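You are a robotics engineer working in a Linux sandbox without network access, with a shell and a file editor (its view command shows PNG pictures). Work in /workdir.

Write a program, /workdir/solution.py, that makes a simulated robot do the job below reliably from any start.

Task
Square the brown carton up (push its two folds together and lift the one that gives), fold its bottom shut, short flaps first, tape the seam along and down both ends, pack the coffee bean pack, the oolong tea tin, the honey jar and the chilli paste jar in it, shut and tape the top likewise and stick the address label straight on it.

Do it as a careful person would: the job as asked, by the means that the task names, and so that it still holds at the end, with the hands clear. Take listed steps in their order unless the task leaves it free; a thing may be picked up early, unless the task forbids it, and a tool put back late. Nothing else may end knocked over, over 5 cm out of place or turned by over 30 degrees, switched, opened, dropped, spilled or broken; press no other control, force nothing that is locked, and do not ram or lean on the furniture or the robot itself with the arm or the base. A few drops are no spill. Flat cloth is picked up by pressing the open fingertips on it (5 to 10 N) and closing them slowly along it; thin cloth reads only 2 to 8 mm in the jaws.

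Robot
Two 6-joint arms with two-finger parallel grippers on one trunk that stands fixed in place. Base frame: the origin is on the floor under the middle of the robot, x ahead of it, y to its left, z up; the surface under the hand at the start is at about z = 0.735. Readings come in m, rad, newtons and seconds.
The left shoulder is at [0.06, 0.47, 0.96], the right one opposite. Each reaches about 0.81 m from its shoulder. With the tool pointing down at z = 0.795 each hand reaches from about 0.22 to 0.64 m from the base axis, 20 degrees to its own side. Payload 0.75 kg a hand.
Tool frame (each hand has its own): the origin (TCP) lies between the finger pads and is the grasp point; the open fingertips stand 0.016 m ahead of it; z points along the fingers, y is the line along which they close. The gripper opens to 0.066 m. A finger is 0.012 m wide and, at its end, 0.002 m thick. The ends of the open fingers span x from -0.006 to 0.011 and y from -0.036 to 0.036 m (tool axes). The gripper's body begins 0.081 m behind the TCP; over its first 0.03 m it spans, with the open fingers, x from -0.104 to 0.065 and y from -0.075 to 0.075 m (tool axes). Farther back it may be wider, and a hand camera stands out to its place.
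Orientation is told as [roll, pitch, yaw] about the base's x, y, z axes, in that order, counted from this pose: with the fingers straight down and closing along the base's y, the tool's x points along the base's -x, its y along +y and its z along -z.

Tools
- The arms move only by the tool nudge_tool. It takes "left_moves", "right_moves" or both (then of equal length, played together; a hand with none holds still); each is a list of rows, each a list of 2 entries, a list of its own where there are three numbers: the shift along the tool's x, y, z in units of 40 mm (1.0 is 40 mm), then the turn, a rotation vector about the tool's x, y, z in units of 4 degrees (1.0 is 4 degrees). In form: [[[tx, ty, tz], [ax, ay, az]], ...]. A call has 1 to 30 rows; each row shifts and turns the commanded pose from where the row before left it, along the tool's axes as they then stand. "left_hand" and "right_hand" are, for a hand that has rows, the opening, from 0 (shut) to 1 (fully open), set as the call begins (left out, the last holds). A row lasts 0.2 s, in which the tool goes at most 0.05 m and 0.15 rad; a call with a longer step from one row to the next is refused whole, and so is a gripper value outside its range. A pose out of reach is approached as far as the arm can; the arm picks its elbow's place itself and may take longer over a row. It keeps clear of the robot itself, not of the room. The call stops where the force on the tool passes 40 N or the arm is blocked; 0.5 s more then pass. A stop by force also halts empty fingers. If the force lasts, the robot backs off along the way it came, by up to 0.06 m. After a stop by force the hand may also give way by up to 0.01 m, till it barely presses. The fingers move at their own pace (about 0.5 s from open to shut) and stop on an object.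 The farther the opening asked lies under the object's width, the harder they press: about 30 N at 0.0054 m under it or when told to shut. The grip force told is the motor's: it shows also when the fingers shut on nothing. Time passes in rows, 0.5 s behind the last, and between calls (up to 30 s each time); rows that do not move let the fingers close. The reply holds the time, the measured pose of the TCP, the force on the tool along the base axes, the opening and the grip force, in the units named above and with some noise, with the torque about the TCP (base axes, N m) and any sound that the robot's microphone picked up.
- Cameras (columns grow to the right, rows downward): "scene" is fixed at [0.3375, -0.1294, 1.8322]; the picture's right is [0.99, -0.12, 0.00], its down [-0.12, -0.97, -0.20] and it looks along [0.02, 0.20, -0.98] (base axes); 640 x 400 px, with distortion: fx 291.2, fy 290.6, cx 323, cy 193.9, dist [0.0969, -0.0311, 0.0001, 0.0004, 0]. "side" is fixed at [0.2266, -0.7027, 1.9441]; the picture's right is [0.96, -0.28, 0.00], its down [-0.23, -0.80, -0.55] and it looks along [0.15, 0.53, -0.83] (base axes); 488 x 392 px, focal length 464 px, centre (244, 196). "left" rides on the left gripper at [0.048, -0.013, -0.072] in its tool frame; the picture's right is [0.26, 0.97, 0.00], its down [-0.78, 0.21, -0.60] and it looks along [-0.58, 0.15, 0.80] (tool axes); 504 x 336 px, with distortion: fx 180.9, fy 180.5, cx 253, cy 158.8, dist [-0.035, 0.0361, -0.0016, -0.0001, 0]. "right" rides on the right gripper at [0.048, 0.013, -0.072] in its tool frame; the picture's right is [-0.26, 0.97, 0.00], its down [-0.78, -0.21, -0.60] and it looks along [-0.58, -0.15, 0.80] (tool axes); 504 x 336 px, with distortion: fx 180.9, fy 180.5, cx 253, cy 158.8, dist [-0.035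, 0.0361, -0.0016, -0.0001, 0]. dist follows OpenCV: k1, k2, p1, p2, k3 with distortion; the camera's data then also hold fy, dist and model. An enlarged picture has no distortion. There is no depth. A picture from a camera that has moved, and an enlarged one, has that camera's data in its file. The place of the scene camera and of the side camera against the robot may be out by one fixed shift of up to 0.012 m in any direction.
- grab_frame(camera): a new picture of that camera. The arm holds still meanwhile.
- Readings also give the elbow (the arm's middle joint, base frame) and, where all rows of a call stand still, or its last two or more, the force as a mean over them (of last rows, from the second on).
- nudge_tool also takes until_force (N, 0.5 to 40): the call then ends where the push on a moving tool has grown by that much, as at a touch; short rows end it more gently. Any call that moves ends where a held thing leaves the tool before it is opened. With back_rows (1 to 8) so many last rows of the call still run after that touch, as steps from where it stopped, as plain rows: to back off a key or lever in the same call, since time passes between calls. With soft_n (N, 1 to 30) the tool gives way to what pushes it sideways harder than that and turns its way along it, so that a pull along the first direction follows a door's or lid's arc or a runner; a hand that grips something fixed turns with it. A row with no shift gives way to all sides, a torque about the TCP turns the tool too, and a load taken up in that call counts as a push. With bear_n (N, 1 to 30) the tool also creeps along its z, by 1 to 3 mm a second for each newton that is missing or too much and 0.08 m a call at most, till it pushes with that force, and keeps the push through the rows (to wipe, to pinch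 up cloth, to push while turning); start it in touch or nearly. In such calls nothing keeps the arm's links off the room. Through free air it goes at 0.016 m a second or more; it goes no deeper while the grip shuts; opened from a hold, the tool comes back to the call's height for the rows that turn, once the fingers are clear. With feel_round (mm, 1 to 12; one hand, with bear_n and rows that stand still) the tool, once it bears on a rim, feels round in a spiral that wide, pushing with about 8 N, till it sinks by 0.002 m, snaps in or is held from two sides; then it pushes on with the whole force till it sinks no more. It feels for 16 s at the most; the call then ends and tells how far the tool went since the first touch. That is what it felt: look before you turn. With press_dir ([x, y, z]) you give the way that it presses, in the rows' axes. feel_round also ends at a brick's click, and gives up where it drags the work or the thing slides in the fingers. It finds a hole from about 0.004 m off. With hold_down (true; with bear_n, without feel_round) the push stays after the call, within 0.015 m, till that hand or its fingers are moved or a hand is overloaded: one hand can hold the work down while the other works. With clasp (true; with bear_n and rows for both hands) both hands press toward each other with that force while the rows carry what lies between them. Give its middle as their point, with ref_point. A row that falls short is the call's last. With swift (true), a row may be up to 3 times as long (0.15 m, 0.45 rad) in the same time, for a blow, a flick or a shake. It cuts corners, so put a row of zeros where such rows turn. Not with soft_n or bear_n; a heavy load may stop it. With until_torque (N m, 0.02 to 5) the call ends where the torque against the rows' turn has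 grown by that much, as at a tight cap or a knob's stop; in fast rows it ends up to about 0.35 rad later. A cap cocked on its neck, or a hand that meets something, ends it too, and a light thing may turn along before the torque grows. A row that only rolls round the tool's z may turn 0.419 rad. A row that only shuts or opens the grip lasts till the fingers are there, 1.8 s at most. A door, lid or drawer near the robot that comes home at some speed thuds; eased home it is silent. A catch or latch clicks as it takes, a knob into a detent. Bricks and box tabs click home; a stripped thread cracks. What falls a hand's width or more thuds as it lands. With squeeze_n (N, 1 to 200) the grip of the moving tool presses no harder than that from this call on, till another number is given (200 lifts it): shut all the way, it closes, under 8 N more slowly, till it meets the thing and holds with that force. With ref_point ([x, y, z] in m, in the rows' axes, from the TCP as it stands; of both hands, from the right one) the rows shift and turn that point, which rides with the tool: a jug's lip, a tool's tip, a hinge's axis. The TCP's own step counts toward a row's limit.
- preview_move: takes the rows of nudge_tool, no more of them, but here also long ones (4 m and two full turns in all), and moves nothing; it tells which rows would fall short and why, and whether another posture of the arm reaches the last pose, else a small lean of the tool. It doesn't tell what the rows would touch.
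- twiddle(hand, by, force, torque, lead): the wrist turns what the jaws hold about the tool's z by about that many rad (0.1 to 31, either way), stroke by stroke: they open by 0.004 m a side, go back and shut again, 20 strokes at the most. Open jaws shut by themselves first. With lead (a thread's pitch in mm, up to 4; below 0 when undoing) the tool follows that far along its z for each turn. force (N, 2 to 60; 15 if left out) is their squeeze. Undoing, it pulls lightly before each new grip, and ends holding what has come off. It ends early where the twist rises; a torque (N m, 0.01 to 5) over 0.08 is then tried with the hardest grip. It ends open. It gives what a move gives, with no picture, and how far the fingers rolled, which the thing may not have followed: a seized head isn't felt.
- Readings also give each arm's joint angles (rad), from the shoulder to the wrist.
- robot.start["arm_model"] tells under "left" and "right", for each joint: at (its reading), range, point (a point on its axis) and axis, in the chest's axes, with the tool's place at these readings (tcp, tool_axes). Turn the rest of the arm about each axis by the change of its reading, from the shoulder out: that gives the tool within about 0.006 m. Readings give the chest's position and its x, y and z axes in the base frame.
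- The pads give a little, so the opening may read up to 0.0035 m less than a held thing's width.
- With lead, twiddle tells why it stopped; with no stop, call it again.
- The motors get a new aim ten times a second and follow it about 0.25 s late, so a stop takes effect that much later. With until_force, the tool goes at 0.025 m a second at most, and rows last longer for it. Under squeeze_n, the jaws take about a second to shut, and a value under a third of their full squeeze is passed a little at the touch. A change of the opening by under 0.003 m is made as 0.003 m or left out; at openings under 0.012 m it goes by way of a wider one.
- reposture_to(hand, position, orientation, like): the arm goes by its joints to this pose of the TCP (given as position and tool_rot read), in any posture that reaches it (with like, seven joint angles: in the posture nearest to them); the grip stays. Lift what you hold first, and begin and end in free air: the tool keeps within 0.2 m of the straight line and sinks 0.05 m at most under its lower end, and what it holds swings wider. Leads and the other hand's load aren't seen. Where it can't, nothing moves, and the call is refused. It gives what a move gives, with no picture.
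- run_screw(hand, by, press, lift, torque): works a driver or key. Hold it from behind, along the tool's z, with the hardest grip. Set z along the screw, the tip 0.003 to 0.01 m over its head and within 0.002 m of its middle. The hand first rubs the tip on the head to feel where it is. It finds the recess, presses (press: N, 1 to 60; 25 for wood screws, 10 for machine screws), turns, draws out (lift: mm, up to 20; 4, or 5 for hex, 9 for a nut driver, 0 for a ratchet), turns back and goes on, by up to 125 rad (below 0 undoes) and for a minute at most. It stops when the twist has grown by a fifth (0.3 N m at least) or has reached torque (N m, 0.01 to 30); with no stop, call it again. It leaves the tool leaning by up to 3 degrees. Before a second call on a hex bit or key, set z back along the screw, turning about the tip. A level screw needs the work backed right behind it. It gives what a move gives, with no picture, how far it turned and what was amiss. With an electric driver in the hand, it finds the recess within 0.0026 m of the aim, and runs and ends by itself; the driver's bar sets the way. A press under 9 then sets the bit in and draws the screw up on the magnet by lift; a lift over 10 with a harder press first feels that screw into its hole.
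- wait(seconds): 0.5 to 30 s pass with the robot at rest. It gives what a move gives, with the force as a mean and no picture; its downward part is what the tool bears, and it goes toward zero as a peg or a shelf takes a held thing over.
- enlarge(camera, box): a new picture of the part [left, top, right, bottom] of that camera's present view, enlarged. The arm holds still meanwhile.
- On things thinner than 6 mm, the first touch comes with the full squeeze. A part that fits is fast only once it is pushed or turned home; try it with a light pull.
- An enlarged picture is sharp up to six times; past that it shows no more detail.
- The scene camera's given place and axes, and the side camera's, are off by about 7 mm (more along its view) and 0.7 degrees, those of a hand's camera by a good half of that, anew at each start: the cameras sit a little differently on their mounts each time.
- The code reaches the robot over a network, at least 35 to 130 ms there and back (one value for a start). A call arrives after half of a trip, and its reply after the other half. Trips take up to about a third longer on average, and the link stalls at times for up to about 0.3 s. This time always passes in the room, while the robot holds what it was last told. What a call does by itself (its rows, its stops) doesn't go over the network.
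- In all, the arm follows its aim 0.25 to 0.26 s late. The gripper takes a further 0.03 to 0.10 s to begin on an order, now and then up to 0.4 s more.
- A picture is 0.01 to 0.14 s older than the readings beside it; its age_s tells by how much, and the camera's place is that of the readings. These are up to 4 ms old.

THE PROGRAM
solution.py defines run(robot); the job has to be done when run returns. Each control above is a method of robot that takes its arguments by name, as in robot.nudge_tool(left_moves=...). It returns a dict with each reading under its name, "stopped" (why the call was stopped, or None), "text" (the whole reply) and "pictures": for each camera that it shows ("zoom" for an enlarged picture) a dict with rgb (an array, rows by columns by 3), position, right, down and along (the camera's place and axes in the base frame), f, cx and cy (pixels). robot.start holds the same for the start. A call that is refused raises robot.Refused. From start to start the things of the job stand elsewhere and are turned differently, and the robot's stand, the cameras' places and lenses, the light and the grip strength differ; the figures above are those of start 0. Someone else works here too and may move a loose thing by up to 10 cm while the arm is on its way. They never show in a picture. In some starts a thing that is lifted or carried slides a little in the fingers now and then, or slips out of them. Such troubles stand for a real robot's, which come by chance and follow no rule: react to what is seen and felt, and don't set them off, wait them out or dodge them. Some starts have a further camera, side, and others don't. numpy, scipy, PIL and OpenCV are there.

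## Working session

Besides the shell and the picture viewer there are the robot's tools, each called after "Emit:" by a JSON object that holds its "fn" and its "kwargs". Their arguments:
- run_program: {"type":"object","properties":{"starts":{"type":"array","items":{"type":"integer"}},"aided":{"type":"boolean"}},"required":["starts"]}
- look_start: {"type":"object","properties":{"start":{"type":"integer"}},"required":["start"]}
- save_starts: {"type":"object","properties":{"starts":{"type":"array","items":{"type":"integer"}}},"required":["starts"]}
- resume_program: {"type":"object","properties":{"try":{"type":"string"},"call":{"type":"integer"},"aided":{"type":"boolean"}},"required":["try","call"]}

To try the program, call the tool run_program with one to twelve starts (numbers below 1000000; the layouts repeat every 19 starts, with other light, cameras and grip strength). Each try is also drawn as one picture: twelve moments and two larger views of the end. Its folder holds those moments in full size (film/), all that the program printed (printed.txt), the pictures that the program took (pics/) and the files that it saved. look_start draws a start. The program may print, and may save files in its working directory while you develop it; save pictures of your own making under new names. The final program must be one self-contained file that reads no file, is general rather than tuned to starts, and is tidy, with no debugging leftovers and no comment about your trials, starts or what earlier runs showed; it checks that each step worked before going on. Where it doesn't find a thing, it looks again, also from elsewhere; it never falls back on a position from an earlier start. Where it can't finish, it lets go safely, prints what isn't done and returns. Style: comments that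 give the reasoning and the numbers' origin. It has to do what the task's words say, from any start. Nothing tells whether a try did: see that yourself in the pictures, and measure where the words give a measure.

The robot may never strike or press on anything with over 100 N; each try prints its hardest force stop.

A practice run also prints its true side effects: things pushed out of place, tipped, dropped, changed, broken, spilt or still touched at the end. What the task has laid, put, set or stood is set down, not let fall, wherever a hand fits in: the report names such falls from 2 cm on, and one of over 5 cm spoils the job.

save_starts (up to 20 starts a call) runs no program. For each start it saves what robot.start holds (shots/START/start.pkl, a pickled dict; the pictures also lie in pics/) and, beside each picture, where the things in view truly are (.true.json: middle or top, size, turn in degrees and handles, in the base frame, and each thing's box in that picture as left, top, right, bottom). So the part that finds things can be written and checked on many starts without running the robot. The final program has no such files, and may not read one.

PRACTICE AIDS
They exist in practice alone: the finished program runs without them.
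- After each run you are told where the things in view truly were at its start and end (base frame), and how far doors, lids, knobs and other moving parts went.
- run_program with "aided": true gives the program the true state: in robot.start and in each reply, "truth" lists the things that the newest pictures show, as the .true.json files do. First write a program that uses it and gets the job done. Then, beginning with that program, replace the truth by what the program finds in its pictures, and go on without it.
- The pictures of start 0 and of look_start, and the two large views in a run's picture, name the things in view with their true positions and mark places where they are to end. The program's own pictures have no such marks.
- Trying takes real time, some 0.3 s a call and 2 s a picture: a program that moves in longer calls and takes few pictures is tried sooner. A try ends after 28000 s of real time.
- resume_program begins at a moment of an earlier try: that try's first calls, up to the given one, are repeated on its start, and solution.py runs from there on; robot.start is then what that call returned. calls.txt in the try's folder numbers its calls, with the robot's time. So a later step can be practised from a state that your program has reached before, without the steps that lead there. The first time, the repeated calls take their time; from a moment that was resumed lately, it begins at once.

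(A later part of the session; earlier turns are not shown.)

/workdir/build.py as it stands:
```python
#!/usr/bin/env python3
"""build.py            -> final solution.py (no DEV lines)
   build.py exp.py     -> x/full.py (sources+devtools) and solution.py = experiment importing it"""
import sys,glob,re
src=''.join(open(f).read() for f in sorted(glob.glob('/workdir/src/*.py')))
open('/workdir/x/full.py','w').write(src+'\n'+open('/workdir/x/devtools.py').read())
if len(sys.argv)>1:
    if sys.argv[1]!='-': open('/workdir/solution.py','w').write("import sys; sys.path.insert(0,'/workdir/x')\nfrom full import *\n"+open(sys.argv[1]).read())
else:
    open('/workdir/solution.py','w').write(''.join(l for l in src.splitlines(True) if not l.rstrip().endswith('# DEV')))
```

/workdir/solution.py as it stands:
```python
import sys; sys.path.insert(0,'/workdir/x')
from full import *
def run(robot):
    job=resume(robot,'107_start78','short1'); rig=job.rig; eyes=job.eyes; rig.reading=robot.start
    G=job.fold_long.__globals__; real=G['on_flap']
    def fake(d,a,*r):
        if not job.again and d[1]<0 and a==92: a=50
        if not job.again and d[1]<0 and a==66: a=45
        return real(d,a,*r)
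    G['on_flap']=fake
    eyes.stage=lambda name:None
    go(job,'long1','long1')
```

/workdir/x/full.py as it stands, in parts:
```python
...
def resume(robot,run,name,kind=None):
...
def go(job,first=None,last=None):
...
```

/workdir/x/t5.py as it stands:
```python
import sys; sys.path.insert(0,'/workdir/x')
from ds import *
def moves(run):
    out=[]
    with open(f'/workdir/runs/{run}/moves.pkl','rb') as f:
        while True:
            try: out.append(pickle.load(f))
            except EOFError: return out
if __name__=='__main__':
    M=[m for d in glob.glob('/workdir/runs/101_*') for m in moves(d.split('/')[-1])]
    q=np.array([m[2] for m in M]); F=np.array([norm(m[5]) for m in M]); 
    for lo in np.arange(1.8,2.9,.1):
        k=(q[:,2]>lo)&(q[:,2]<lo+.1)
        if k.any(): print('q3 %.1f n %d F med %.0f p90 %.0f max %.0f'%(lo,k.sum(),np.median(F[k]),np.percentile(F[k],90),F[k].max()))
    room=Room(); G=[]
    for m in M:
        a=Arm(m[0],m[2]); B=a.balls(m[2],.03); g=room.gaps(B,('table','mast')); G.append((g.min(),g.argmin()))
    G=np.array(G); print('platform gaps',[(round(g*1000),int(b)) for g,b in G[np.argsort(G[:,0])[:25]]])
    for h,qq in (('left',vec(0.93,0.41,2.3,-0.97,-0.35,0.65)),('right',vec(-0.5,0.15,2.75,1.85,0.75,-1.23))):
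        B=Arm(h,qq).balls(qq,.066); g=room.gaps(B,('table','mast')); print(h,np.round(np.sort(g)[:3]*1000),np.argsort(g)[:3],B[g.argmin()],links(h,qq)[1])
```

```bash
cd /workdir; cut -c1-200 runs/120_start78/log.txt | head -32; grep "CK " runs/107_start89/log.txt | grep -v STOCK | tail -4
```

```text
STEP long1
   CARTON #261  [0.33] [ 0.399 -0.013  0.912] yaw 0.4 tilt 0 skew -1 up [ 0 -1 47 44] low [0 0 0 0] err [-1  0  0  0  0 -1  2 -1]
   CHOICE take the far flap 1.0 (39, 1)
   LOOK still carton 0.33 0.33 0 0.0
   > #272 forked: [ 0.398 -0.015  0.912] yaw 1.5 tilt 0 skew 3 up [ 0 -1 83 72] low [0 0 0 0] [ 1 -3  5] [-1  2  0] [0.0025, 0.0]
   > #274 jam: [ 0.402 -0.011  0.92 ] yaw -0.5 tilt 8 skew -2 up [20 -1 90 74] low [0 0 0 0] [ 9  4 19] [-3  5  2] [0.0105, 0.0]
   CHOICE hold the short flap -0.24 (90, 62, -1)
   > #279 pinned: [ 0.4   -0.014  0.913] yaw 0.1 tilt 0 skew -0 up [ 1 -1 87 45] low [0 0 0 0] [2 1 0] [-4  4 11] [0.0024, 0.0]
   > #282 freed: [ 0.4   -0.014  0.912] yaw 0.0 tilt 0 skew -0 up [ 4 -1 87 45] low [ 0 -1  0  0] [-1  0 -1] [-4  4 11] [0.0223, 0.0]
   !! MISHAP long1 the far flap jams on the short ones
   > #284 mishap: [ 0.398 -0.018  0.912] yaw 0.3 tilt 0 skew 0 up [ 4 -1 51 45] low [0 0 0 0] [-2  1 -1] [-6  3 -5] [0.0223, 0.0]
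   CHOICE park 1.0 0.8
   CHOICE park 1.0 0.8
   CARTON #288 WIDE [0.31, 0.3, 0.31] [ 0.398 -0.017  0.912] yaw 0.2 tilt 0 skew -0 up [ 3 -2 53 43] low [0 0 0 0] no truth
   CHOICE take the far flap 1.0 (39, 1)
   LOOK still carton 0.32 0.31 1 0.2
   > #297 forked: [ 0.396 -0.015  0.912] yaw 0.8 tilt 0 skew 3 up [ 2 -1 83 94] low [0 0 0 0] [ 1 -1  6] [3 3 2] [0.0029, 0.0]
   > #300 right off: [ 0.398 -0.014  0.916] yaw 1.3 tilt 2 skew 3 up [38 -1 89 88] low [0 0 0 0] [0 0 5] [2 1 0] [0.0029, 0.0]
   CHOICE fold the near flap 1.0 (50, 40, -1)
   > #306 near shut: [ 0.403 -0.012  0.916] yaw 2.6 tilt 3 skew 2 up [38 90 90 90] low [ 0 -4  0  0] [3 4 7] [ 0  8 23] [0.0029, 0.0]
   CHOICE fold the far flap 1.0 (-110, -1)
   > #316 far shut: [ 0.405 -0.012  0.912] yaw 3.0 tilt 0 skew 3 up [90 90 90 90] low [0 0 0 0] [ 2  0 12] [ 1  8 22] [0.0, 0.0]
   CARTON #320  [0.29, 0.29] [ 0.403 -0.013  0.912] yaw 3.9 tilt 0 skew 1 up [44 52 76 82] low [0 0 0 0] err [  0   1   0  -1  -1   0 -12  -7]
   CHOICE park 1.0 0.8
   CHOICE park 1.0 0.8
   > #323 end: ? [-1  4  2] [1 0 1] [0.0, 0.0]
DONE
CK gun2 803 t 1437.4 MB 433 cpu 85
CK back 814 t 1455.3 MB 433 cpu 86
CK label 848 t 1509.5 MB 433 cpu 88
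CK smooth 879 t 1586.2 MB 433 cpu 91
```

```bash
cd /workdir; cat > e2.py <<'E'
def run(robot):
    job=resume(robot,'107_start89','label'); rig=job.rig; eyes=job.eyes; rig.reading=robot.start
    eyes.stage=lambda name:None
    go(job,'smooth','smooth')
E
./build.py e2.py; python3 -m py_compile x/full.py solution.py && echo ok; cp -r src x/src_120
```

```text
ok
```

Emit:
{"fn": "resume_program", "kwargs": {"try": "107_start89", "call": 848, "aided": true}}

```text
start 89: the program ran to its end; ended at 1556 s after 22 calls; force stops 0; side effects: none; picture: runs/121_start89/film.png
truly, at the start (base frame, m): brown carton middle [0.378, 0.239, 0.737], turned -93.0 degrees; coffee bean pack middle [0.33, 0.616, 0.779], turned -11.0 degrees; brown carton inside top [0.334, 0.241, 0.813], turned -93.0 degrees; oolong tea tin middle [0.419, 0.599, 0.776], turned -11.0 degrees; honey jar middle [0.313, 0.527, 0.771], turned -11.0 degrees; chilli paste jar middle [0.402, 0.51, 0.765], turned -11.0 degrees; address label middle [0.394, -0.256, 0.81], turned -90.0 degrees; brown carton back bottom flap middle [0.282, 0.093, 0.746], turned to 0.0 degrees (shut 90.0, open 0.0); brown carton back wall middle [0.371, 0.089, 0.746], turned to 178.0 degrees (shut 90.0, open 0.0); brown carton back top flap middle [0.46, 0.085, 0.746], turned to 0.0 degrees (shut 90.0, open 0.0); red tape gun middle [0.422, -0.106, 0.764], turned -2.0 degrees; brown carton left wall middle [0.38, 0.274, 0.743], turned to 2.0 degrees (shut 90.0, open 0.0); brown carton left bottom flap middle [0.295, 0.278, 0.743], turned to 0.0 degrees (shut 90.0, open 0.0); brown carton front bottom flap middle [0.289, 0.243, 0.737], turned to 0.0 degrees (shut 90.0, open 0.0); brown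 carton left top flap middle [0.465, 0.27, 0.743], turned to 0.0 degrees (shut 90.0, open 0.0); flat produce tray middle [0.366, 0.563, 0.742], turned -11.0 degrees
truly, at the end (base frame, m): brown carton middle [0.48, 0.122, 0.787], turned -92.0 degrees; coffee bean pack middle [0.405, 0.214, 0.781], turned 179.0 degrees; brown carton inside top [0.403, 0.125, 0.743], turned -92.0 degrees; oolong tea tin middle [0.399, 0.041, 0.778], turned 171.0 degrees; honey jar middle [0.403, 0.101, 0.772], turned -47.0 degrees; chilli paste jar middle [0.404, 0.154, 0.766], turned 166.0 degrees; address label middle [0.373, 0.122, 0.84], turned -2.0 degrees
truly, parts that move: brown carton back bottom flap turns from 90 (shut) to 0 (open) degrees: 0 at the start, 0 to 90.3 on the way, 90 at the end; brown carton back wall turns from 90 (shut) to 0 (open) degrees: 178 at the start, 45 to 178 on the way, 89.5 at the end; brown carton back top flap turns from 90 (shut) to 0 (open) degrees: 0 at the start, -58.4 to 90.3 on the way, 90.3 at the end; brown carton left wall turns from 90 (shut) to 0 (open) degrees: 2 at the start, 2 to 135 on the way, 90.5 at the end; brown carton left bottom flap turns from 90 (shut) to 0 (open) degrees: 0 at the start, -13.5 to 94.3 on the way, 89.7 at the end; brown carton front bottom flap turns from 90 (shut) to 0 (open) degrees: 0 at the start, -0.1 to 90.3 on the way, 90 at the end; brown carton left top flap turns from 90 (shut) to 0 (open) degrees: 0 at the start, -43.8 to 91.9 on the way, 89.9 at the end; brown carton front top flap turns from 90 (shut) to 0 (open) degrees: 0 at the start, -52.7 to 90.3 on the way, 90.1 at the end
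```

```bash
cd /workdir; cut -c1-200 runs/121_start89/log.txt | head -20; python3 x/mv.py 121_start89 849 870 | cut -c1-160 | tail -12
```

```text
STEP smooth
   CARTON #849  [0.24] [0.403 0.109 0.838] yaw 0.4 tilt 0 skew 0 up [90 90 90 90] low [90 90 90 90] err [0 1 0 0 0 0 0 0]
   CHOICE smooth the label 1.0 (1, 1)
   LOOK still carton 0.22 0.24 1 0.6
   CARTON #864  [0.22] [0.403 0.126 0.838] yaw -2.6 tilt 0 skew -1 up [90 90 90 90] low [90 90 90 90] err [ 0  2  0 -2  0  0  0  0]
   LABEL 3830 [ 2. -5.  0.] 0.6
   CHOICE park 1.0 0.8
   CHOICE park 1.0 0.8
   > #870 end: ? [-2  0 -3] [-3 -1  4] [0.0, 0.0]
DONE
860 l [0.399 0.179 0.916] z [-0.01 -0.68 -0.73] e [-53 -24 -59] F [ 1 -5  4] w 0.0
860 r [0.387 0.039 0.906] z [-0.02  0.63 -0.78] e [-56  18 -60] F [2 5 0] w 0.0
861 l [0.399 0.179 0.916] z [-0.01 -0.68 -0.73] e [ -2  -2 -15] F [ 0 -1 -3] w 0.0
861 r [0.387 0.039 0.906] z [-0.02  0.63 -0.78] e [  2   2 -15] F [ 0  0 -3] w 0.0
862 l [0.399 0.179 0.916] z [-0.01 -0.68 -0.73] e [-2  2  0] F [ 0 -1 -2] w 0.0
862 r [0.387 0.039 0.906] z [-0.02  0.63 -0.78] e [ 3 -1  0] F [ 0  1 -3] w 0.0
863 l [0.398 0.249 0.937] z [-0.01 -0.68 -0.73] e [-1  0  0] F [ 3 -1 -2] w 0.0
865 l [0.14  0.694 1.12 ] z [ 0.01 -0.02 -1.  ] e [-2 -3 -4] F [-1 -2 -2] w 0.0
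866 r [ 0.663 -0.218  1.097] z [ 0.84  0.47 -0.26] e [0 3 3] F [ 5  0 -2] w 0.0
867 r [ 0.685 -0.479  1.18 ] z [ 0.99 -0.15 -0.08] e [1 0 2] F [ 4  0 -2] w 0.0
868 r [ 0.134 -0.706  1.122] z [-0.05 -0.04 -1.  ] e [  6 -29   4] F [ 2 -3  2] w 0.0
869 r [ 0.134 -0.706  1.122] z [-0.05 -0.04 -1.  ] e [-3  0  4] F [ 1 -3  2] w 0.0
```

View /workdir/runs/121_start89/film.png

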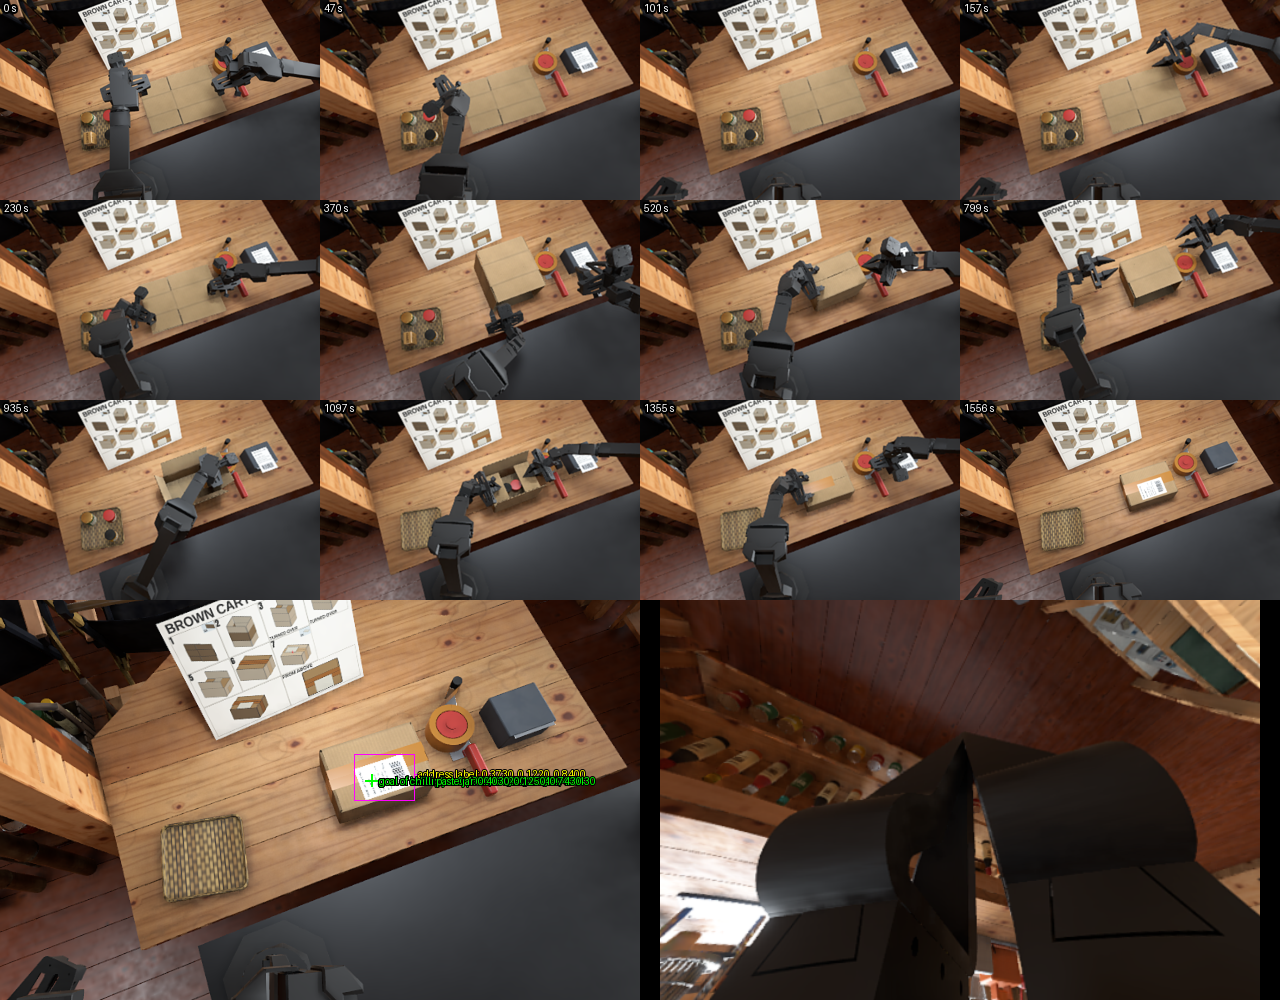

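```bash
cd /workdir; diff -r x/src_107/c1_view.py src/c1_view.py; diff x/src_107/c2_cameras.py src/c2_cameras.py; NOISE=1 timeout 500 ./dry 0 1 2 3 4 5 6 7 8 9 10 11 12 13 14 15 16 17 18 2>&1 | cut -c1-170 | tail -22; grep -h "smooth the label" /tmp/dry/{0,1,2,3,4,5,6,7,8,9,10,11,12,13,14,15,16,17,18}/log.txt | sort | uniq -c
```

```text
51c51
<             at = view.pixels(self.grid).astype(np.float32)
---
>             at = np.concatenate([np.float32(view.pixels(rows)) for rows in np.array_split(self.grid, 12)])
11,12c11,19
<     keys, descriptors = cv2.SIFT_create(contrastThreshold=0.02).detectAndCompute(band, np.uint8(usable))
<     return np.array([(*key.pt, key.size) for key in keys]).reshape(-1, 3), descriptors
---
>     sift, pixels, described = cv2.SIFT_create(contrastThreshold=0.02), [np.zeros((0, 2))], [np.zeros((0, 128), np.float32)]
>     for left in range(0, band.shape[1], 256):       # strip by strip, with margins: SIFT takes 240 bytes a pixel
>         first, mask = max(left - 48, 0), np.zeros_like(band)
>         mask[:, left:left + 256] = usable[:, left:left + 256]
>         keys, descriptors = sift.detectAndCompute(band[:, first:left + 304], mask[:, first:left + 304])
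>         if keys:
>             pixels.append(cv2.KeyPoint_convert(keys) + (first, 0))
>             described.append(descriptors)
>     return np.concatenate(pixels), np.concatenate(described)
29c36,37
<         self.given = View(pictures["scene"], camera_pose(pictures["scene"]))
---
>         self.first = pictures["scene"]
>         self.given = View(self.first, camera_pose(self.first))
42c50
<         return View(self.rig.robot.start["pictures"]["scene"], self.scene_pose(self.given.pose))
---
>         return View(self.first, self.scene_pose(self.given.pose))
layout 0 sim 1011 s cpu 11 s 
layout 1 sim 1044 s cpu 11 s 
layout 3 sim 1118 s cpu 16 s 
layout 2 sim 1097 s cpu 26 s 
layout 4 sim 1092 s cpu 14 s 
layout 5 sim 1054 s cpu 10 s 
layout 7 sim 990 s cpu 10 s 
layout 6 sim 1089 s cpu 23 s carry the carton 0.49
layout 8 sim 1086 s cpu 14 s 
layout 9 sim 1045 s cpu 12 s 
layout 10 sim 1052 s cpu 12 s 
layout 11 sim 1059 s cpu 18 s 
layout 12 sim 1048 s cpu 13 s 
layout 13 sim 1076 s cpu 14 s move the carton 0.24
layout 14 sim 994 s cpu 12 s 
layout 15 sim 1024 s cpu 14 s 
layout 16 sim 1058 s cpu 19 s 
layout 17 sim 1024 s cpu 16 s 
layout 18 sim 1017 s cpu 14 s 
     19    CHOICE smooth the label 1.0 (1, 1)
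```

Emit:
{"fn": "run_program", "kwargs": {"starts": [114,116,120,123,127,131]}}

```text
start 114: the program ran to its end; ended at 1500 s after 777 calls; force stops 0; side effects: none; picture: runs/122_start114/film.png
truly, at the start (base frame, m): brown carton middle [0.418, 0.085, 0.737], turned -91.0 degrees; coffee bean pack middle [0.379, 0.392, 0.779], turned 102.0 degrees; brown carton inside top [0.373, 0.085, 0.813], turned -91.0 degrees; oolong tea tin middle [0.36, 0.48, 0.776], turned 102.0 degrees; honey jar middle [0.467, 0.41, 0.771], turned 102.0 degrees; chilli paste jar middle [0.448, 0.498, 0.765], turned 102.0 degrees; address label middle [0.444, -0.406, 0.81], turned -90.0 degrees; brown carton back bottom flap middle [0.327, -0.064, 0.746], turned to 0.0 degrees (shut 90.0, open 0.0); brown carton front bottom flap middle [0.329, 0.086, 0.737], turned to 0.0 degrees (shut 90.0, open 0.0); brown carton back wall middle [0.416, -0.065, 0.746], turned to 178.0 degrees (shut 90.0, open 0.0); brown carton left bottom flap middle [0.334, 0.121, 0.743], turned to 0.0 degrees (shut 90.0, open 0.0); brown carton left wall middle [0.419, 0.12, 0.743], turned to 2.0 degrees (shut 90.0, open 0.0); brown carton back top flap middle [0.504, -0.067, 0.746], turned to 0.0 degrees (shut 90.0, open 0.0); brown carton front top flap middle [0.507, 0.083, 0.737], turned to 0.0 degrees (shut 90.0, open 0.0); brown carton left top flap middle [0.504, 0.118, 0.743], turned to 0.0 degrees (shut 90.0, open 0.0); flat produce tray middle [0.413, 0.445, 0.742], turned 102.0 degrees
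truly, at the end (base frame, m): brown carton middle [0.483, 0.012, 0.787], turned -92.0 degrees; coffee bean pack middle [0.408, 0.104, 0.781], turned -3.0 degrees; brown carton inside top [0.407, 0.015, 0.743], turned -92.0 degrees; oolong tea tin middle [0.402, -0.067, 0.778], turned -80.0 degrees; honey jar middle [0.406, -0.01, 0.772], turned -81.0 degrees; chilli paste jar middle [0.41, 0.043, 0.766], turned -80.0 degrees; address label middle [0.375, 0.005, 0.84], turned -3.0 degrees
truly, parts that move: brown carton back bottom flap turns from 90 (shut) to 0 (open) degrees: 0 at the start, -1.6 to 90.3 on the way, 90 at the end; brown carton front bottom flap turns from 90 (shut) to 0 (open) degrees: 0 at the start, -0.5 to 90.3 on the way, 90 at the end; brown carton back wall turns from 90 (shut) to 0 (open) degrees: 178 at the start, 45 to 178 on the way, 91 at the end; brown carton left bottom flap turns from 90 (shut) to 0 (open) degrees: 0 at the start, -0.9 to 90 on the way, 89.7 at the end; brown carton left wall turns from 90 (shut) to 0 (open) degrees: 2 at the start, 2 to 135 on the way, 89 at the end; brown carton back top flap turns from 90 (shut) to 0 (open) degrees: 0 at the start, -57.5 to 90.3 on the way, 90.3 at the end; brown carton front top flap turns from 90 (shut) to 0 (open) degrees: 0 at the start, -57.6 to 90.3 on the way, 90.1 at the end; brown carton left top flap turns from 90 (shut) to 0 (open) degrees: 0 at the start, -43.4 to 96.8 on the way, 90 at the end

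start 116: the program ran to its end; ended at 1658 s after 897 calls; force stops 0; side effects: none; picture: runs/122_start116/film.png
truly, at the start (base frame, m): brown carton middle [0.421, 0.072, 0.737], turned -95.0 degrees; coffee bean pack middle [0.436, 0.263, 0.779], turned 171.0 degrees; brown carton inside top [0.377, 0.076, 0.813], turned -95.0 degrees; oolong tea tin middle [0.347, 0.278, 0.776], turned 171.0 degrees; honey jar middle [0.451, 0.352, 0.771], turned 171.0 degrees; chilli paste jar middle [0.362, 0.367, 0.765], turned 171.0 degrees; address label middle [0.444, -0.406, 0.81], turned -90.0 degrees; brown carton back bottom flap middle [0.319, -0.069, 0.746], turned to 0.0 degrees (shut 90.0, open 0.0); brown carton back wall middle [0.408, -0.077, 0.746], turned to 178.0 degrees (shut 90.0, open 0.0); flat produce tray middle [0.399, 0.315, 0.742], turned 171.0 degrees; brown carton front bottom flap middle [0.333, 0.08, 0.737], turned to 0.0 degrees (shut 90.0, open 0.0); brown carton back top flap middle [0.496, -0.086, 0.746], turned to 0.0 degrees (shut 90.0, open 0.0); brown carton left bottom flap middle [0.34, 0.115, 0.743], turned to 0.0 degrees (shut 90.0, open 0.0); brown carton left wall middle [0.425, 0.107, 0.743], turned to 2.0 degrees (shut 90.0, open 0.0); brown carton front top flap middle [0.51, 0.064, 0.737], turned to 0.0 degrees (shut 90.0, open 0.0); brown carton left top flap middle [0.509, 0.099, 0.743], turned to 0.0 degrees (shut 90.0, open 0.0)
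truly, at the end (base frame, m): brown carton middle [0.489, 0.023, 0.787], turned -91.0 degrees; coffee bean pack middle [0.415, 0.116, 0.781], turned -2.0 degrees; brown carton inside top [0.412, 0.025, 0.743], turned -91.0 degrees; oolong tea tin middle [0.409, -0.056, 0.778], turned -8.0 degrees; honey jar middle [0.412, 0.0, 0.772], turned -129.0 degrees; chilli paste jar middle [0.412, 0.054, 0.766], turned -11.0 degrees; address label middle [0.383, 0.019, 0.84], turned -2.0 degrees
truly, parts that move: brown carton back bottom flap turns from 90 (shut) to 0 (open) degrees: 0 at the start, -0.1 to 90.3 on the way, 90 at the end; brown carton back wall turns from 90 (shut) to 0 (open) degrees: 178 at the start, 45 to 178 on the way, 89.4 at the end; brown carton front bottom flap turns from 90 (shut) to 0 (open) degrees: 0 at the start, -0.6 to 90.3 on the way, 90 at the end; brown carton back top flap turns from 90 (shut) to 0 (open) degrees: 0 at the start, -55.5 to 90.3 on the way, 90.3 at the end; brown carton left bottom flap turns from 90 (shut) to 0 (open) degrees: 0 at the start, -1.3 to 90 on the way, 89.7 at the end; brown carton left wall turns from 90 (shut) to 0 (open) degrees: 2 at the start, 2 to 135 on the way, 90.6 at the end; brown carton front top flap turns from 90 (shut) to 0 (open) degrees: 0 at the start, -57.5 to 90.3 on the way, 90.1 at the end; brown carton left top flap turns from 90 (shut) to 0 (open) degrees: 0 at the start, -43.1 to 94 on the way, 89.9 at the end

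start 120: the program ran to its end; ended at 1558 s after 806 calls; force stops 0; side effects: none; picture: runs/122_start120/film.png
truly, at the start (base frame, m): coffee bean pack middle [0.482, 0.45, 0.779], turned -158.0 degrees; brown carton inside top [0.4, 0.229, 0.813], turned -90.0 degrees; oolong tea tin middle [0.399, 0.417, 0.776], turned -158.0 degrees; honey jar middle [0.449, 0.533, 0.771], turned -158.0 degrees; chilli paste jar middle [0.366, 0.5, 0.765], turned -158.0 degrees; address label middle [0.444, -0.256, 0.81], turned -90.0 degrees; label feeder middle [0.47, -0.256, 0.772], turned -90.0 degrees; flat produce tray middle [0.424, 0.475, 0.742], turned -158.0 degrees; brown carton left bottom flap middle [0.36, 0.264, 0.743], turned to 0.0 degrees (shut 90.0, open 0.0); brown carton left wall middle [0.445, 0.264, 0.743], turned to 2.0 degrees (shut 90.0, open 0.0); brown carton front bottom flap middle [0.356, 0.229, 0.737], turned to 0.0 degrees (shut 90.0, open 0.0); brown carton left top flap middle [0.53, 0.264, 0.743], turned to 0.0 degrees (shut 90.0, open 0.0)
truly, at the end (base frame, m): brown carton middle [0.467, 0.128, 0.787], turned -92.0 degrees; coffee bean pack middle [0.389, 0.222, 0.781], turned -2.0 degrees; brown carton inside top [0.39, 0.13, 0.743], turned -92.0 degrees; oolong tea tin middle [0.386, 0.045, 0.778], turned 21.0 degrees; honey jar middle [0.386, 0.103, 0.772], turned 18.0 degrees; chilli paste jar middle [0.387, 0.157, 0.766], turned 16.0 degrees; address label middle [0.361, 0.126, 0.84], turned -2.0 degrees
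truly, parts that move: brown carton left bottom flap turns from 90 (shut) to 0 (open) degrees: 0 at the start, -23.4 to 92.1 on the way, 89.7 at the end; brown carton left wall turns from 90 (shut) to 0 (open) degrees: 2 at the start, 2 to 135 on the way, 90.2 at the end; brown carton front bottom flap turns from 90 (shut) to 0 (open) degrees: 0 at the start, 0 to 90.3 on the way, 90 at the end; brown carton left top flap turns from 90 (shut) to 0 (open) degrees: 0 at the start, -43.6 to 95.2 on the way, 89.9 at the end; brown carton front top flap turns from 90 (shut) to 0 (open) degrees: 0 at the start, -51.1 to 90.3 on the way, 90.1 at the end; brown carton back bottom flap turns from 90 (shut) to 0 (open) degrees: 0 at the start, 0 to 90.3 on the way, 90 at the end; brown carton back wall turns from 90 (shut) to 0 (open) degrees: 178 at the start, 45 to 178 on the way, 89.8 at the end; brown carton right bottom flap turns from 90 (shut) to 0 (open) degrees: -0 at the start, -23.5 to 93.6 on the way, 89.7 at the end

start 123: the program ran to its end; ended at 1633 s after 869 calls; force stops 0; side effects: none; picture: runs/122_start123/film.png
truly, at the start (base frame, m): brown carton middle [0.475, 0.043, 0.737], turned -84.0 degrees; coffee bean pack middle [0.486, 0.291, 0.779], turned 117.0 degrees; brown carton inside top [0.431, 0.038, 0.813], turned -84.0 degrees; oolong tea tin middle [0.445, 0.371, 0.776], turned 117.0 degrees; honey jar middle [0.566, 0.332, 0.771], turned 117.0 degrees; chilli paste jar middle [0.525, 0.412, 0.765], turned 117.0 degrees; address label middle [0.494, -0.456, 0.81], turned -90.0 degrees; brown carton back bottom flap middle [0.402, -0.116, 0.746], turned to 0.0 degrees (shut 90.0, open 0.0); brown carton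 front bottom flap middle [0.387, 0.034, 0.737], turned to 0.0 degrees (shut 90.0, open 0.0); brown carton left bottom flap middle [0.387, 0.069, 0.743], turned to 0.0 degrees (shut 90.0, open 0.0); brown carton back wall middle [0.491, -0.106, 0.746], turned to 178.0 degrees (shut 90.0, open 0.0); brown carton left wall middle [0.472, 0.078, 0.743], turned to 2.0 degrees (shut 90.0, open 0.0); brown carton back top flap middle [0.579, -0.097, 0.746], turned to 0.0 degrees (shut 90.0, open 0.0); brown carton front top flap middle [0.564, 0.052, 0.737], turned to 0.0 degrees (shut 90.0, open 0.0); brown carton left top flap middle [0.556, 0.086, 0.743], turned to 0.0 degrees (shut 90.0, open 0.0); flat produce tray middle [0.505, 0.351, 0.742], turned 117.0 degrees
truly, at the end (base frame, m): brown carton middle [0.488, 0.023, 0.787], turned -91.0 degrees; coffee bean pack middle [0.412, 0.114, 0.781], turned -180.0 degrees; brown carton inside top [0.411, 0.024, 0.743], turned -91.0 degrees; oolong tea tin middle [0.408, -0.057, 0.778], turned -64.0 degrees; honey jar middle [0.408, 0.0, 0.772], turned -156.0 degrees; chilli paste jar middle [0.41, 0.054, 0.766], turned 117.0 degrees; address label middle [0.381, 0.019, 0.84], turned 0.0 degrees
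truly, parts that move: brown carton back bottom flap turns from 90 (shut) to 0 (open) degrees: 0 at the start, -1.6 to 90.3 on the way, 90 at the end; brown carton front bottom flap turns from 90 (shut) to 0 (open) degrees: 0 at the start, -0.2 to 90.3 on the way, 90 at the end; brown carton left bottom flap turns from 90 (shut) to 0 (open) degrees: 0 at the start, -11 to 91.1 on the way, 89.7 at the end; brown carton back wall turns from 90 (shut) to 0 (open) degrees: 178 at the start, 45 to 178 on the way, 89.7 at the end; brown carton left wall turns from 90 (shut) to 0 (open) degrees: 2 at the start, 2 to 135 on the way, 90.3 at the end; brown carton back top flap turns from 90 (shut) to 0 (open) degrees: 0 at the start, -54 to 90.3 on the way, 90.3 at the end; brown carton front top flap turns from 90 (shut) to 0 (open) degrees: 0 at the start, -57.4 to 90.3 on the way, 90.1 at the end; brown carton left top flap turns from 90 (shut) to 0 (open) degrees: 0 at the start, -42.9 to 96.4 on the way, 89.9 at the end
While trying to tape the top's seam and one end: the right arm does not get into the posture it needs

start 127: the program ran to its end; ended at 1636 s after 854 calls; force stops 0; side effects: none; picture: runs/122_start127/film.png
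truly, at the start (base frame, m): brown carton middle [0.378, 0.239, 0.737], turned -93.0 degrees; coffee bean pack middle [0.33, 0.616, 0.779], turned -11.0 degrees; brown carton inside top [0.334, 0.241, 0.813], turned -93.0 degrees; oolong tea tin middle [0.419, 0.599, 0.776], turned -11.0 degrees; honey jar middle [0.313, 0.527, 0.771], turned -11.0 degrees; chilli paste jar middle [0.402, 0.51, 0.765], turned -11.0 degrees; address label middle [0.394, -0.256, 0.81], turned -90.0 degrees; brown carton back bottom flap middle [0.282, 0.093, 0.746], turned to 0.0 degrees (shut 90.0, open 0.0); brown carton back wall middle [0.371, 0.089, 0.746], turned to 178.0 degrees (shut 90.0, open 0.0); red tape gun middle [0.422, -0.106, 0.764], turned -2.0 degrees; brown carton back top flap middle [0.46, 0.085, 0.746], turned to 0.0 degrees (shut 90.0, open 0.0); brown carton front bottom flap middle [0.289, 0.243, 0.737], turned to 0.0 degrees (shut 90.0, open 0.0); brown carton left bottom flap middle [0.295, 0.278, 0.743], turned to 0.0 degrees (shut 90.0, open 0.0); brown carton left wall middle [0.38, 0.274, 0.743], turned to 2.0 degrees (shut 90.0, open 0.0); flat produce tray middle [0.366, 0.563, 0.742], turned -11.0 degrees; brown carton front top flap middle [0.467, 0.234, 0.737], turned to 0.0 degrees (shut 90.0, open 0.0)
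truly, at the end (base frame, m): brown carton middle [0.487, 0.131, 0.787], turned -89.0 degrees; coffee bean pack middle [0.409, 0.218, 0.781], turned -178.0 degrees; brown carton inside top [0.41, 0.13, 0.743], turned -89.0 degrees; oolong tea tin middle [0.407, 0.045, 0.778], turned 169.0 degrees; honey jar middle [0.409, 0.105, 0.772], turned 172.0 degrees; chilli paste jar middle [0.409, 0.159, 0.766], turned -43.0 degrees; address label middle [0.394, -0.256, 0.81], turned -90.0 degrees
truly, parts that move: brown carton back bottom flap turns from 90 (shut) to 0 (open) degrees: 0 at the start, 0 to 90.3 on the way, 90 at the end; brown carton back wall turns from 90 (shut) to 0 (open) degrees: 178 at the start, 45 to 178 on the way, 89.8 at the end; brown carton back top flap turns from 90 (shut) to 0 (open) degrees: 0 at the start, -57.6 to 90.3 on the way, 90.3 at the end; brown carton front bottom flap turns from 90 (shut) to 0 (open) degrees: 0 at the start, -0.1 to 90.3 on the way, 90 at the end; brown carton left bottom flap turns from 90 (shut) to 0 (open) degrees: 0 at the start, -12.1 to 91 on the way, 89.7 at the end; brown carton left wall turns from 90 (shut) to 0 (open) degrees: 2 at the start, 2 to 135 on the way, 90.3 at the end; brown carton front top flap turns from 90 (shut) to 0 (open) degrees: 0 at the start, -52.7 to 90.3 on the way, 89.9 at the end; brown carton left top flap turns from 90 (shut) to 0 (open) degrees: 0 at the start, -43.1 to 96.5 on the way, 90 at the end
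While trying to tape the rest of the top's seam and that end: the carton is not to be found
While trying to tape the rest of the top's seam and that end: the carton is not to be found
While trying to tape the rest of the top's seam and that end: the carton is not to be found
While trying to tape the rest of the top's seam and that end: the carton is not to be found
Stopped: could not tape the rest of the top's seam and that end. Not done: tape the rest of the top's seam and that end; put the tape gun back in its place; push the carton back for the label; lay the label on; smooth the label down.

start 131: the program ran to its end; ended at 1519 s after 808 calls; force stops 0; side effects: none; picture: runs/122_start131/film.png
truly, at the start (base frame, m): brown carton middle [0.445, 0.08, 0.737], turned -90.0 degrees; coffee bean pack middle [0.35, 0.324, 0.779], turned 95.0 degrees; brown carton inside top [0.4, 0.079, 0.813], turned -90.0 degrees; oolong tea tin middle [0.343, 0.414, 0.776], turned 95.0 degrees; honey jar middle [0.44, 0.331, 0.771], turned 95.0 degrees; chilli paste jar middle [0.433, 0.421, 0.765], turned 95.0 degrees; address label middle [0.444, -0.406, 0.81], turned -90.0 degrees; brown carton back bottom flap middle [0.356, -0.07, 0.746], turned to 0.0 degrees (shut 90.0, open 0.0); brown carton back wall middle [0.445, -0.07, 0.746], turned to 178.0 degrees (shut 90.0, open 0.0); brown carton front bottom flap middle [0.356, 0.079, 0.737], turned to 0.0 degrees (shut 90.0, open 0.0); brown carton left bottom flap middle [0.36, 0.115, 0.743], turned to 0.0 degrees (shut 90.0, open 0.0); flat produce tray middle [0.392, 0.373, 0.742], turned 95.0 degrees; brown carton back top flap middle [0.534, -0.07, 0.746], turned to 0.0 degrees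 (shut 90.0, open 0.0); brown carton left wall middle [0.445, 0.115, 0.743], turned to 2.0 degrees (shut 90.0, open 0.0); red tape gun middle [0.445, -0.241, 0.764], turned -5.0 degrees; brown carton front top flap middle [0.534, 0.08, 0.737], turned to 0.0 degrees (shut 90.0, open 0.0)
truly, at the end (base frame, m): brown carton middle [0.481, 0.026, 0.787], turned -89.0 degrees; coffee bean pack middle [0.402, 0.114, 0.781], turned -179.0 degrees; brown carton inside top [0.405, 0.025, 0.743], turned -89.0 degrees; oolong tea tin middle [0.406, -0.058, 0.778], turned -84.0 degrees; honey jar middle [0.405, -0.002, 0.772], turned -85.0 degrees; chilli paste jar middle [0.405, 0.052, 0.766], turned -85.0 degrees; address label middle [0.376, 0.012, 0.84], turned -1.0 degrees
truly, parts that move: brown carton back bottom flap turns from 90 (shut) to 0 (open) degrees: 0 at the start, -0.4 to 90.3 on the way, 90 at the end; brown carton back wall turns from 90 (shut) to 0 (open) degrees: 178 at the start, 45 to 178 on the way, 90.3 at the end; brown carton front bottom flap turns from 90 (shut) to 0 (open) degrees: 0 at the start, 0 to 90.3 on the way, 90 at the end; brown carton left bottom flap turns from 90 (shut) to 0 (open) degrees: 0 at the start, -2.7 to 90 on the way, 89.7 at the end; brown carton back top flap turns from 90 (shut) to 0 (open) degrees: 0 at the start, -57.3 to 90.3 on the way, 90.3 at the end; brown carton left wall turns from 90 (shut) to 0 (open) degrees: 2 at the start, 2 to 135 on the way, 89.7 at the end; brown carton front top flap turns from 90 (shut) to 0 (open) degrees: 0 at the start, -56.5 to 90.3 on the way, 90.2 at the end; brown carton left top flap turns from 90 (shut) to 0 (open) degrees: 0 at the start, -43.5 to 94.6 on the way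, 89.9 at the end
```

View /workdir/runs/122_start127/film.png

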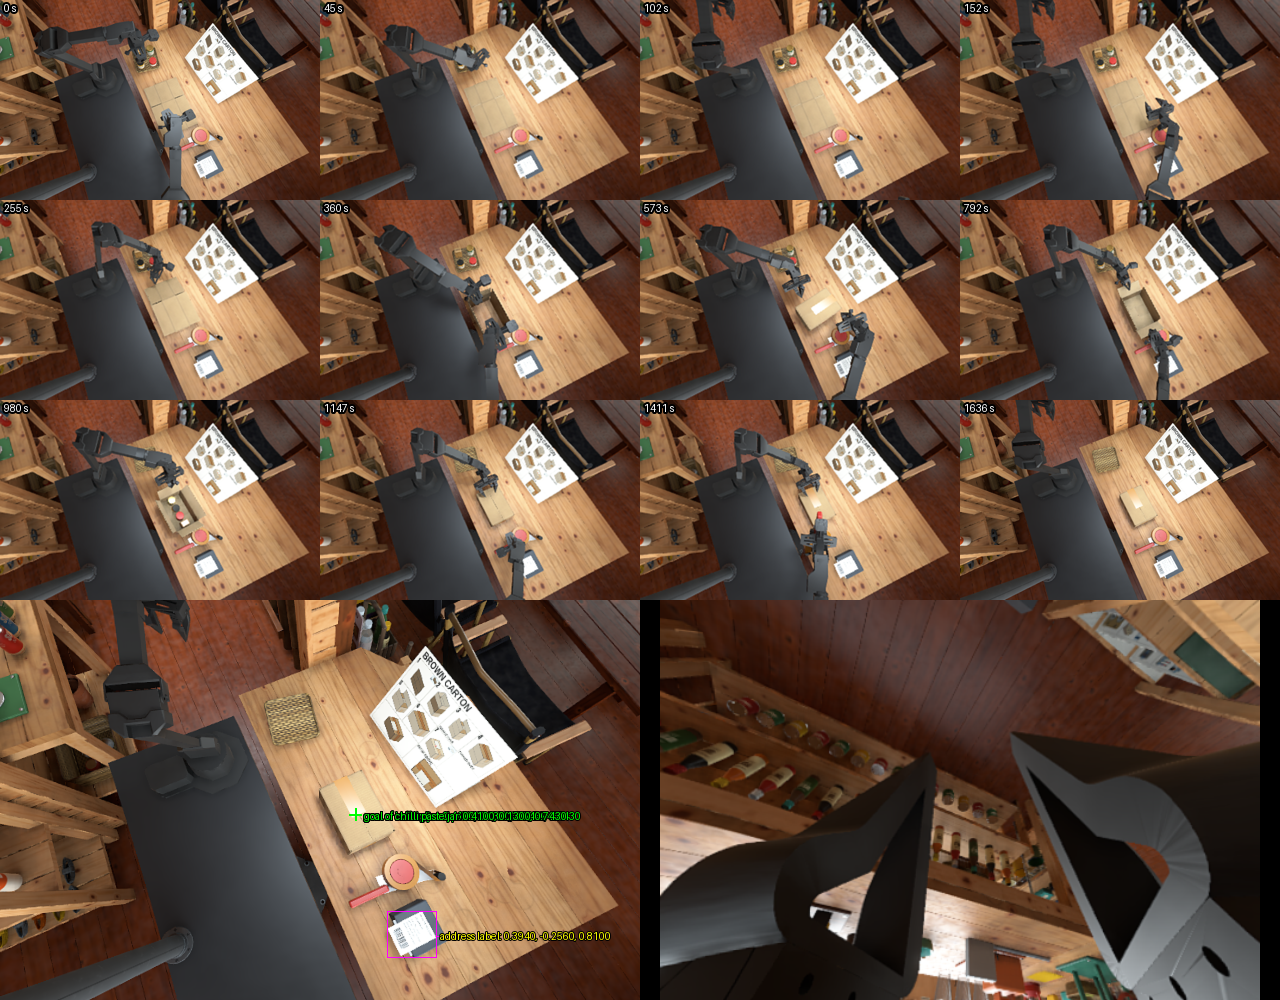

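```bash
cd /workdir; ls runs/122_start127/ ; ls runs/122_start127/pics/*.png | tail -50 | xargs -n1 basename | tr '\n' ' '; grep -n "enlarge\|grab" runs/122_start127/calls.txt | tail -42 | cut -d: -f2 | tr '\n' ';'; sed -n '/def look(/,/def play/p' src/d_steps.py; sed -n '/def see_carton\|def find_carton\|def carton/,/^    def [a-z_]*(self, name/p' src/c5_eyes.py | head -5; grep -n "def " src/c5_eyes.py src/c4_carton.py | cut -c1-120
```

```text
calls.txt
film
film.png
pics
printed.txt
solution.py
675_right.png 683_right.png 686_right.png 694_right.png 703_right.png 709_zoom.png 710_zoom.png 716_zoom.png 721_zoom.png 724_zoom.png 730_zoom.png 733_zoom.png 740_zoom.png 743_zoom.png 748_zoom.png 753_right.png 761_right.png 762_zoom.png 765_zoom.png 768_right.png 777_right.png 786_zoom.png 788_zoom.png 792_zoom.png 796_right.png 804_right.png 805_zoom.png 808_zoom.png 812_right.png 820_right.png 828_zoom.png 831_left.png 833_zoom.png 835_zoom.png 839_right.png 849_right.png 850_zoom.png 853_zoom.png 856_right.png 863_right.png 871_zoom.png 873_zoom.png 877_zoom.png 881_right.png 890_right.png 891_zoom.png 894_zoom.png 897_right.png 906_right.png 914_zoom.png 665 1239.2 s enlarge;668 1243.7 s enlarge;674 1254.9 s enlarge;677 1258.1 s enlarge;684 1267.5 s enlarge;687 1270.5 s enlarge;691 1276.0 s enlarge;696 1289.4 s grab_frame;704 1301.9 s grab_frame;705 1302.3 s enlarge;708 1313.3 s enlarge;711 1321.6 s grab_frame;720 1336.2 s grab_frame;728 1357.8 s enlarge;730 1363.0 s enlarge;734 1368.3 s enlarge;738 1380.0 s grab_frame;746 1392.5 s grab_frame;747 1392.9 s enlarge;750 1404.0 s enlarge;753 1412.2 s grab_frame;761 1425.8 s grab_frame;769 1447.3 s enlarge;772 1453.3 s grab_frame;774 1459.4 s enlarge;776 1462.8 s enlarge;780 1474.5 s grab_frame;789 1488.1 s grab_frame;790 1488.5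 s enlarge;793 1499.5 s enlarge;796 1507.8 s grab_frame;803 1520.3 s grab_frame;811 1542.0 s enlarge;813 1547.3 s enlarge;817 1552.6 s enlarge;821 1564.4 s grab_frame;829 1576.9 s grab_frame;830 1577.3 s enlarge;833 1588.3 s enlarge;836 1596.7 s grab_frame;845 1611.3 s grab_frame;853 1632.8 s enlarge;    def look(self, name, wide=False):
        """Finds a thing: with the hands out of the way, else widely with the arms parked, else from a hand's camera."""
        rig, eyes = self.rig, self.eyes
        if self.looked != (name, rig.reading["time"]):
            free = [hand for hand in HANDS if hand not in self.busy]
            for hand in free:
                self.step_aside(hand, name)
            if wide or not eyes.find(name, eyes.view_of(name, False), False):
                self.park(*free)
                if not eyes.find(name, eyes.view_of(name, True), True) and not any(self.look_from(hand, name) for hand in free):
                    raise Trouble(f"the {name} is not to be found")
            self.looked = name, rig.reading["time"]
        return eyes.carton.top if name == "carton" else eyes.at[name]

    def step_aside(self, hand, name):
        """Takes a hand out to its side if it hides a thing from the scene camera."""
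        rig, arm = self.rig, self.rig.arms[hand]

        def hides(q):
            return self.eyes.hides(rig.arm_balls(hand, q), name) > 0.05

        rig.withdraw(hand)
        if not hides(arm.goal):
            return
        for out, back, up in product((0.07, 0.14, 0.22), (0, -0.07), (0.02, 0.07)):
            end = shifted(rig.goal(hand), vec(back, out * SIDE[hand], up))
            track = arm.track(rig.sample({hand: [end]}, 0.035, 0.12)[hand], arm.goal)
            if track and not hides(track[-1]) and rig.gaps(hand, track).min() > 0.015 and rig.follow({hand: track}):
                return
        self.park(hand)

    def look_from(self, hand, name):
        """Looks for a thing with a hand's camera, from 0.35 m off."""
        rig, eyes = self.rig, self.eyes
        target = eyes.carton.lid()[0][0] if name == "carton" else eyes.at[name][0]
        ahead = place(eyes.cameras.mount[hand], vec(0, -0.14, 0.32))        # in the picture's upper part, over the fingers
        head = heading(target - SHOULDER[hand]) / DEG
        try:
            rig.enter(list(product((70, 55, 40), (1, -1))), lambda option: {hand: [posed(aimed(head, *option), ahead, target)] * 2}, "look")
        except Trouble:
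            return False
        view = eyes.close_up(hand)
        return eyes.find(name, view, True, wood_tints(Plan([view], vec(*target[:2], TABLE), (0.3, 0.3))))

    def begin(self, name, options, routes_of, what, opening, skip=()):
        """Looks at a thing and takes the hands to the start of the best of its routes: anew, if it has moved by then.

        The check with the hands over it is the less sure one; where a second look refutes it, it is not made again."""
        seen = None
        for _ in range(4):
            pose = self.look(name)
            option, routes = self.rig.enter(options() if callable(options) else options, partial(routes_of, pose), what, (name, *skip), opening)
            if seen and apart(seen, pose)[0] < 0.004 or not self.eyes.moved(name, next(iter(routes))):
                self.rig.settle(*routes, rounds=3)
                return pose, option, routes
            seen, self.looked = pose, None
        raise Trouble(f"the {name} does not stay in its place")

    def seen(self):
        """The carton as it is now."""
        self.look("carton")
        return self.eyes.carton

    def play(self, routes, first, last=None, **how):
    def find_carton(self, view, wide, wood):
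        """Fits the carton as it should be, which is slightly preferred, and as it may be after a step that went wrong.

        A wide search covers the 10 cm by which someone may have moved it, with a margin."""
        tracker, fits = Tracker(view, wood), []
src/c5_eyes.py:17:    def __init__(self, rig):
src/c5_eyes.py:24:    def expect(self, **changes):
src/c5_eyes.py:29:    def expect_lying(self, fold, skew):
src/c5_eyes.py:34:    def enter_carton(self, carton):
src/c5_eyes.py:37:    def enter(self, name, pose):
src/c5_eyes.py:44:    def take_stock(self):
src/c5_eyes.py:66:        def hidden(*names):
src/c5_eyes.py:80:    def enter_tray(self, views):
src/c5_eyes.py:86:    def scene(self, centre, radius):
src/c5_eyes.py:94:    def close_up(self, hand):
src/c5_eyes.py:102:    def hides(self, balls, name):
src/c5_eyes.py:108:    def view_of(self, name, wide):
src/c5_eyes.py:116:    def find(self, name, view, wide, wood=None):
src/c5_eyes.py:129:    def find_carton(self, view, wide, wood):
src/c5_eyes.py:149:    def in_place(self, name, edges, least=0.07, within=0.006):
src/c5_eyes.py:157:    def taped_to(self):
src/c5_eyes.py:165:    def label_turn(self, expected):
src/c5_eyes.py:176:    def review(self, edges):
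src/c5_eyes.py:188:    def moved(self, name, hand):
src/c5_eyes.py:202:    def gun_in_hand(self):
src/c5_eyes.py:207:        def grasp(numbers):
src/c4_carton.py:10:def hinge(out):
src/c4_carton.py:14:def on_flap(out, angle, r, off=0.005):
src/c4_carton.py:20:def with_flap(out, angle, pose):
src/c4_carton.py:26:def at_rest(angle):
src/c4_carton.py:40:    def panels(self):
src/c4_carton.py:57:    def changed(self, change):
src/c4_carton.py:65:    def boxes(self):
src/c4_carton.py:68:    def lies(self):
src/c4_carton.py:71:    def lid(self):
src/c4_carton.py:77:    def flat(self):
src/c4_carton.py:81:    def left_fold(self):
src/c4_carton.py:87:def lying_at(fold, skew):
src/c4_carton.py:93:def flat_carton(middle):
src/c4_carton.py:106:    def __init__(self, view, wood):
src/c4_carton.py:111:    def marks(self, carton):
src/c4_carton.py:115:    def model(self, carton):
src/c4_carton.py:133:    def linear(self, carton, layers, count):
src/c4_carton.py:140:    def refined(self, carton, spread, layers):
src/c4_carton.py:145:    def with_flaps(self, carton, within):
src/c4_carton.py:158:    def quality(self, carton):
src/c4_carton.py:164:    def fit(self, guess, reach, turn, skews=(0,), flaps=0):
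```

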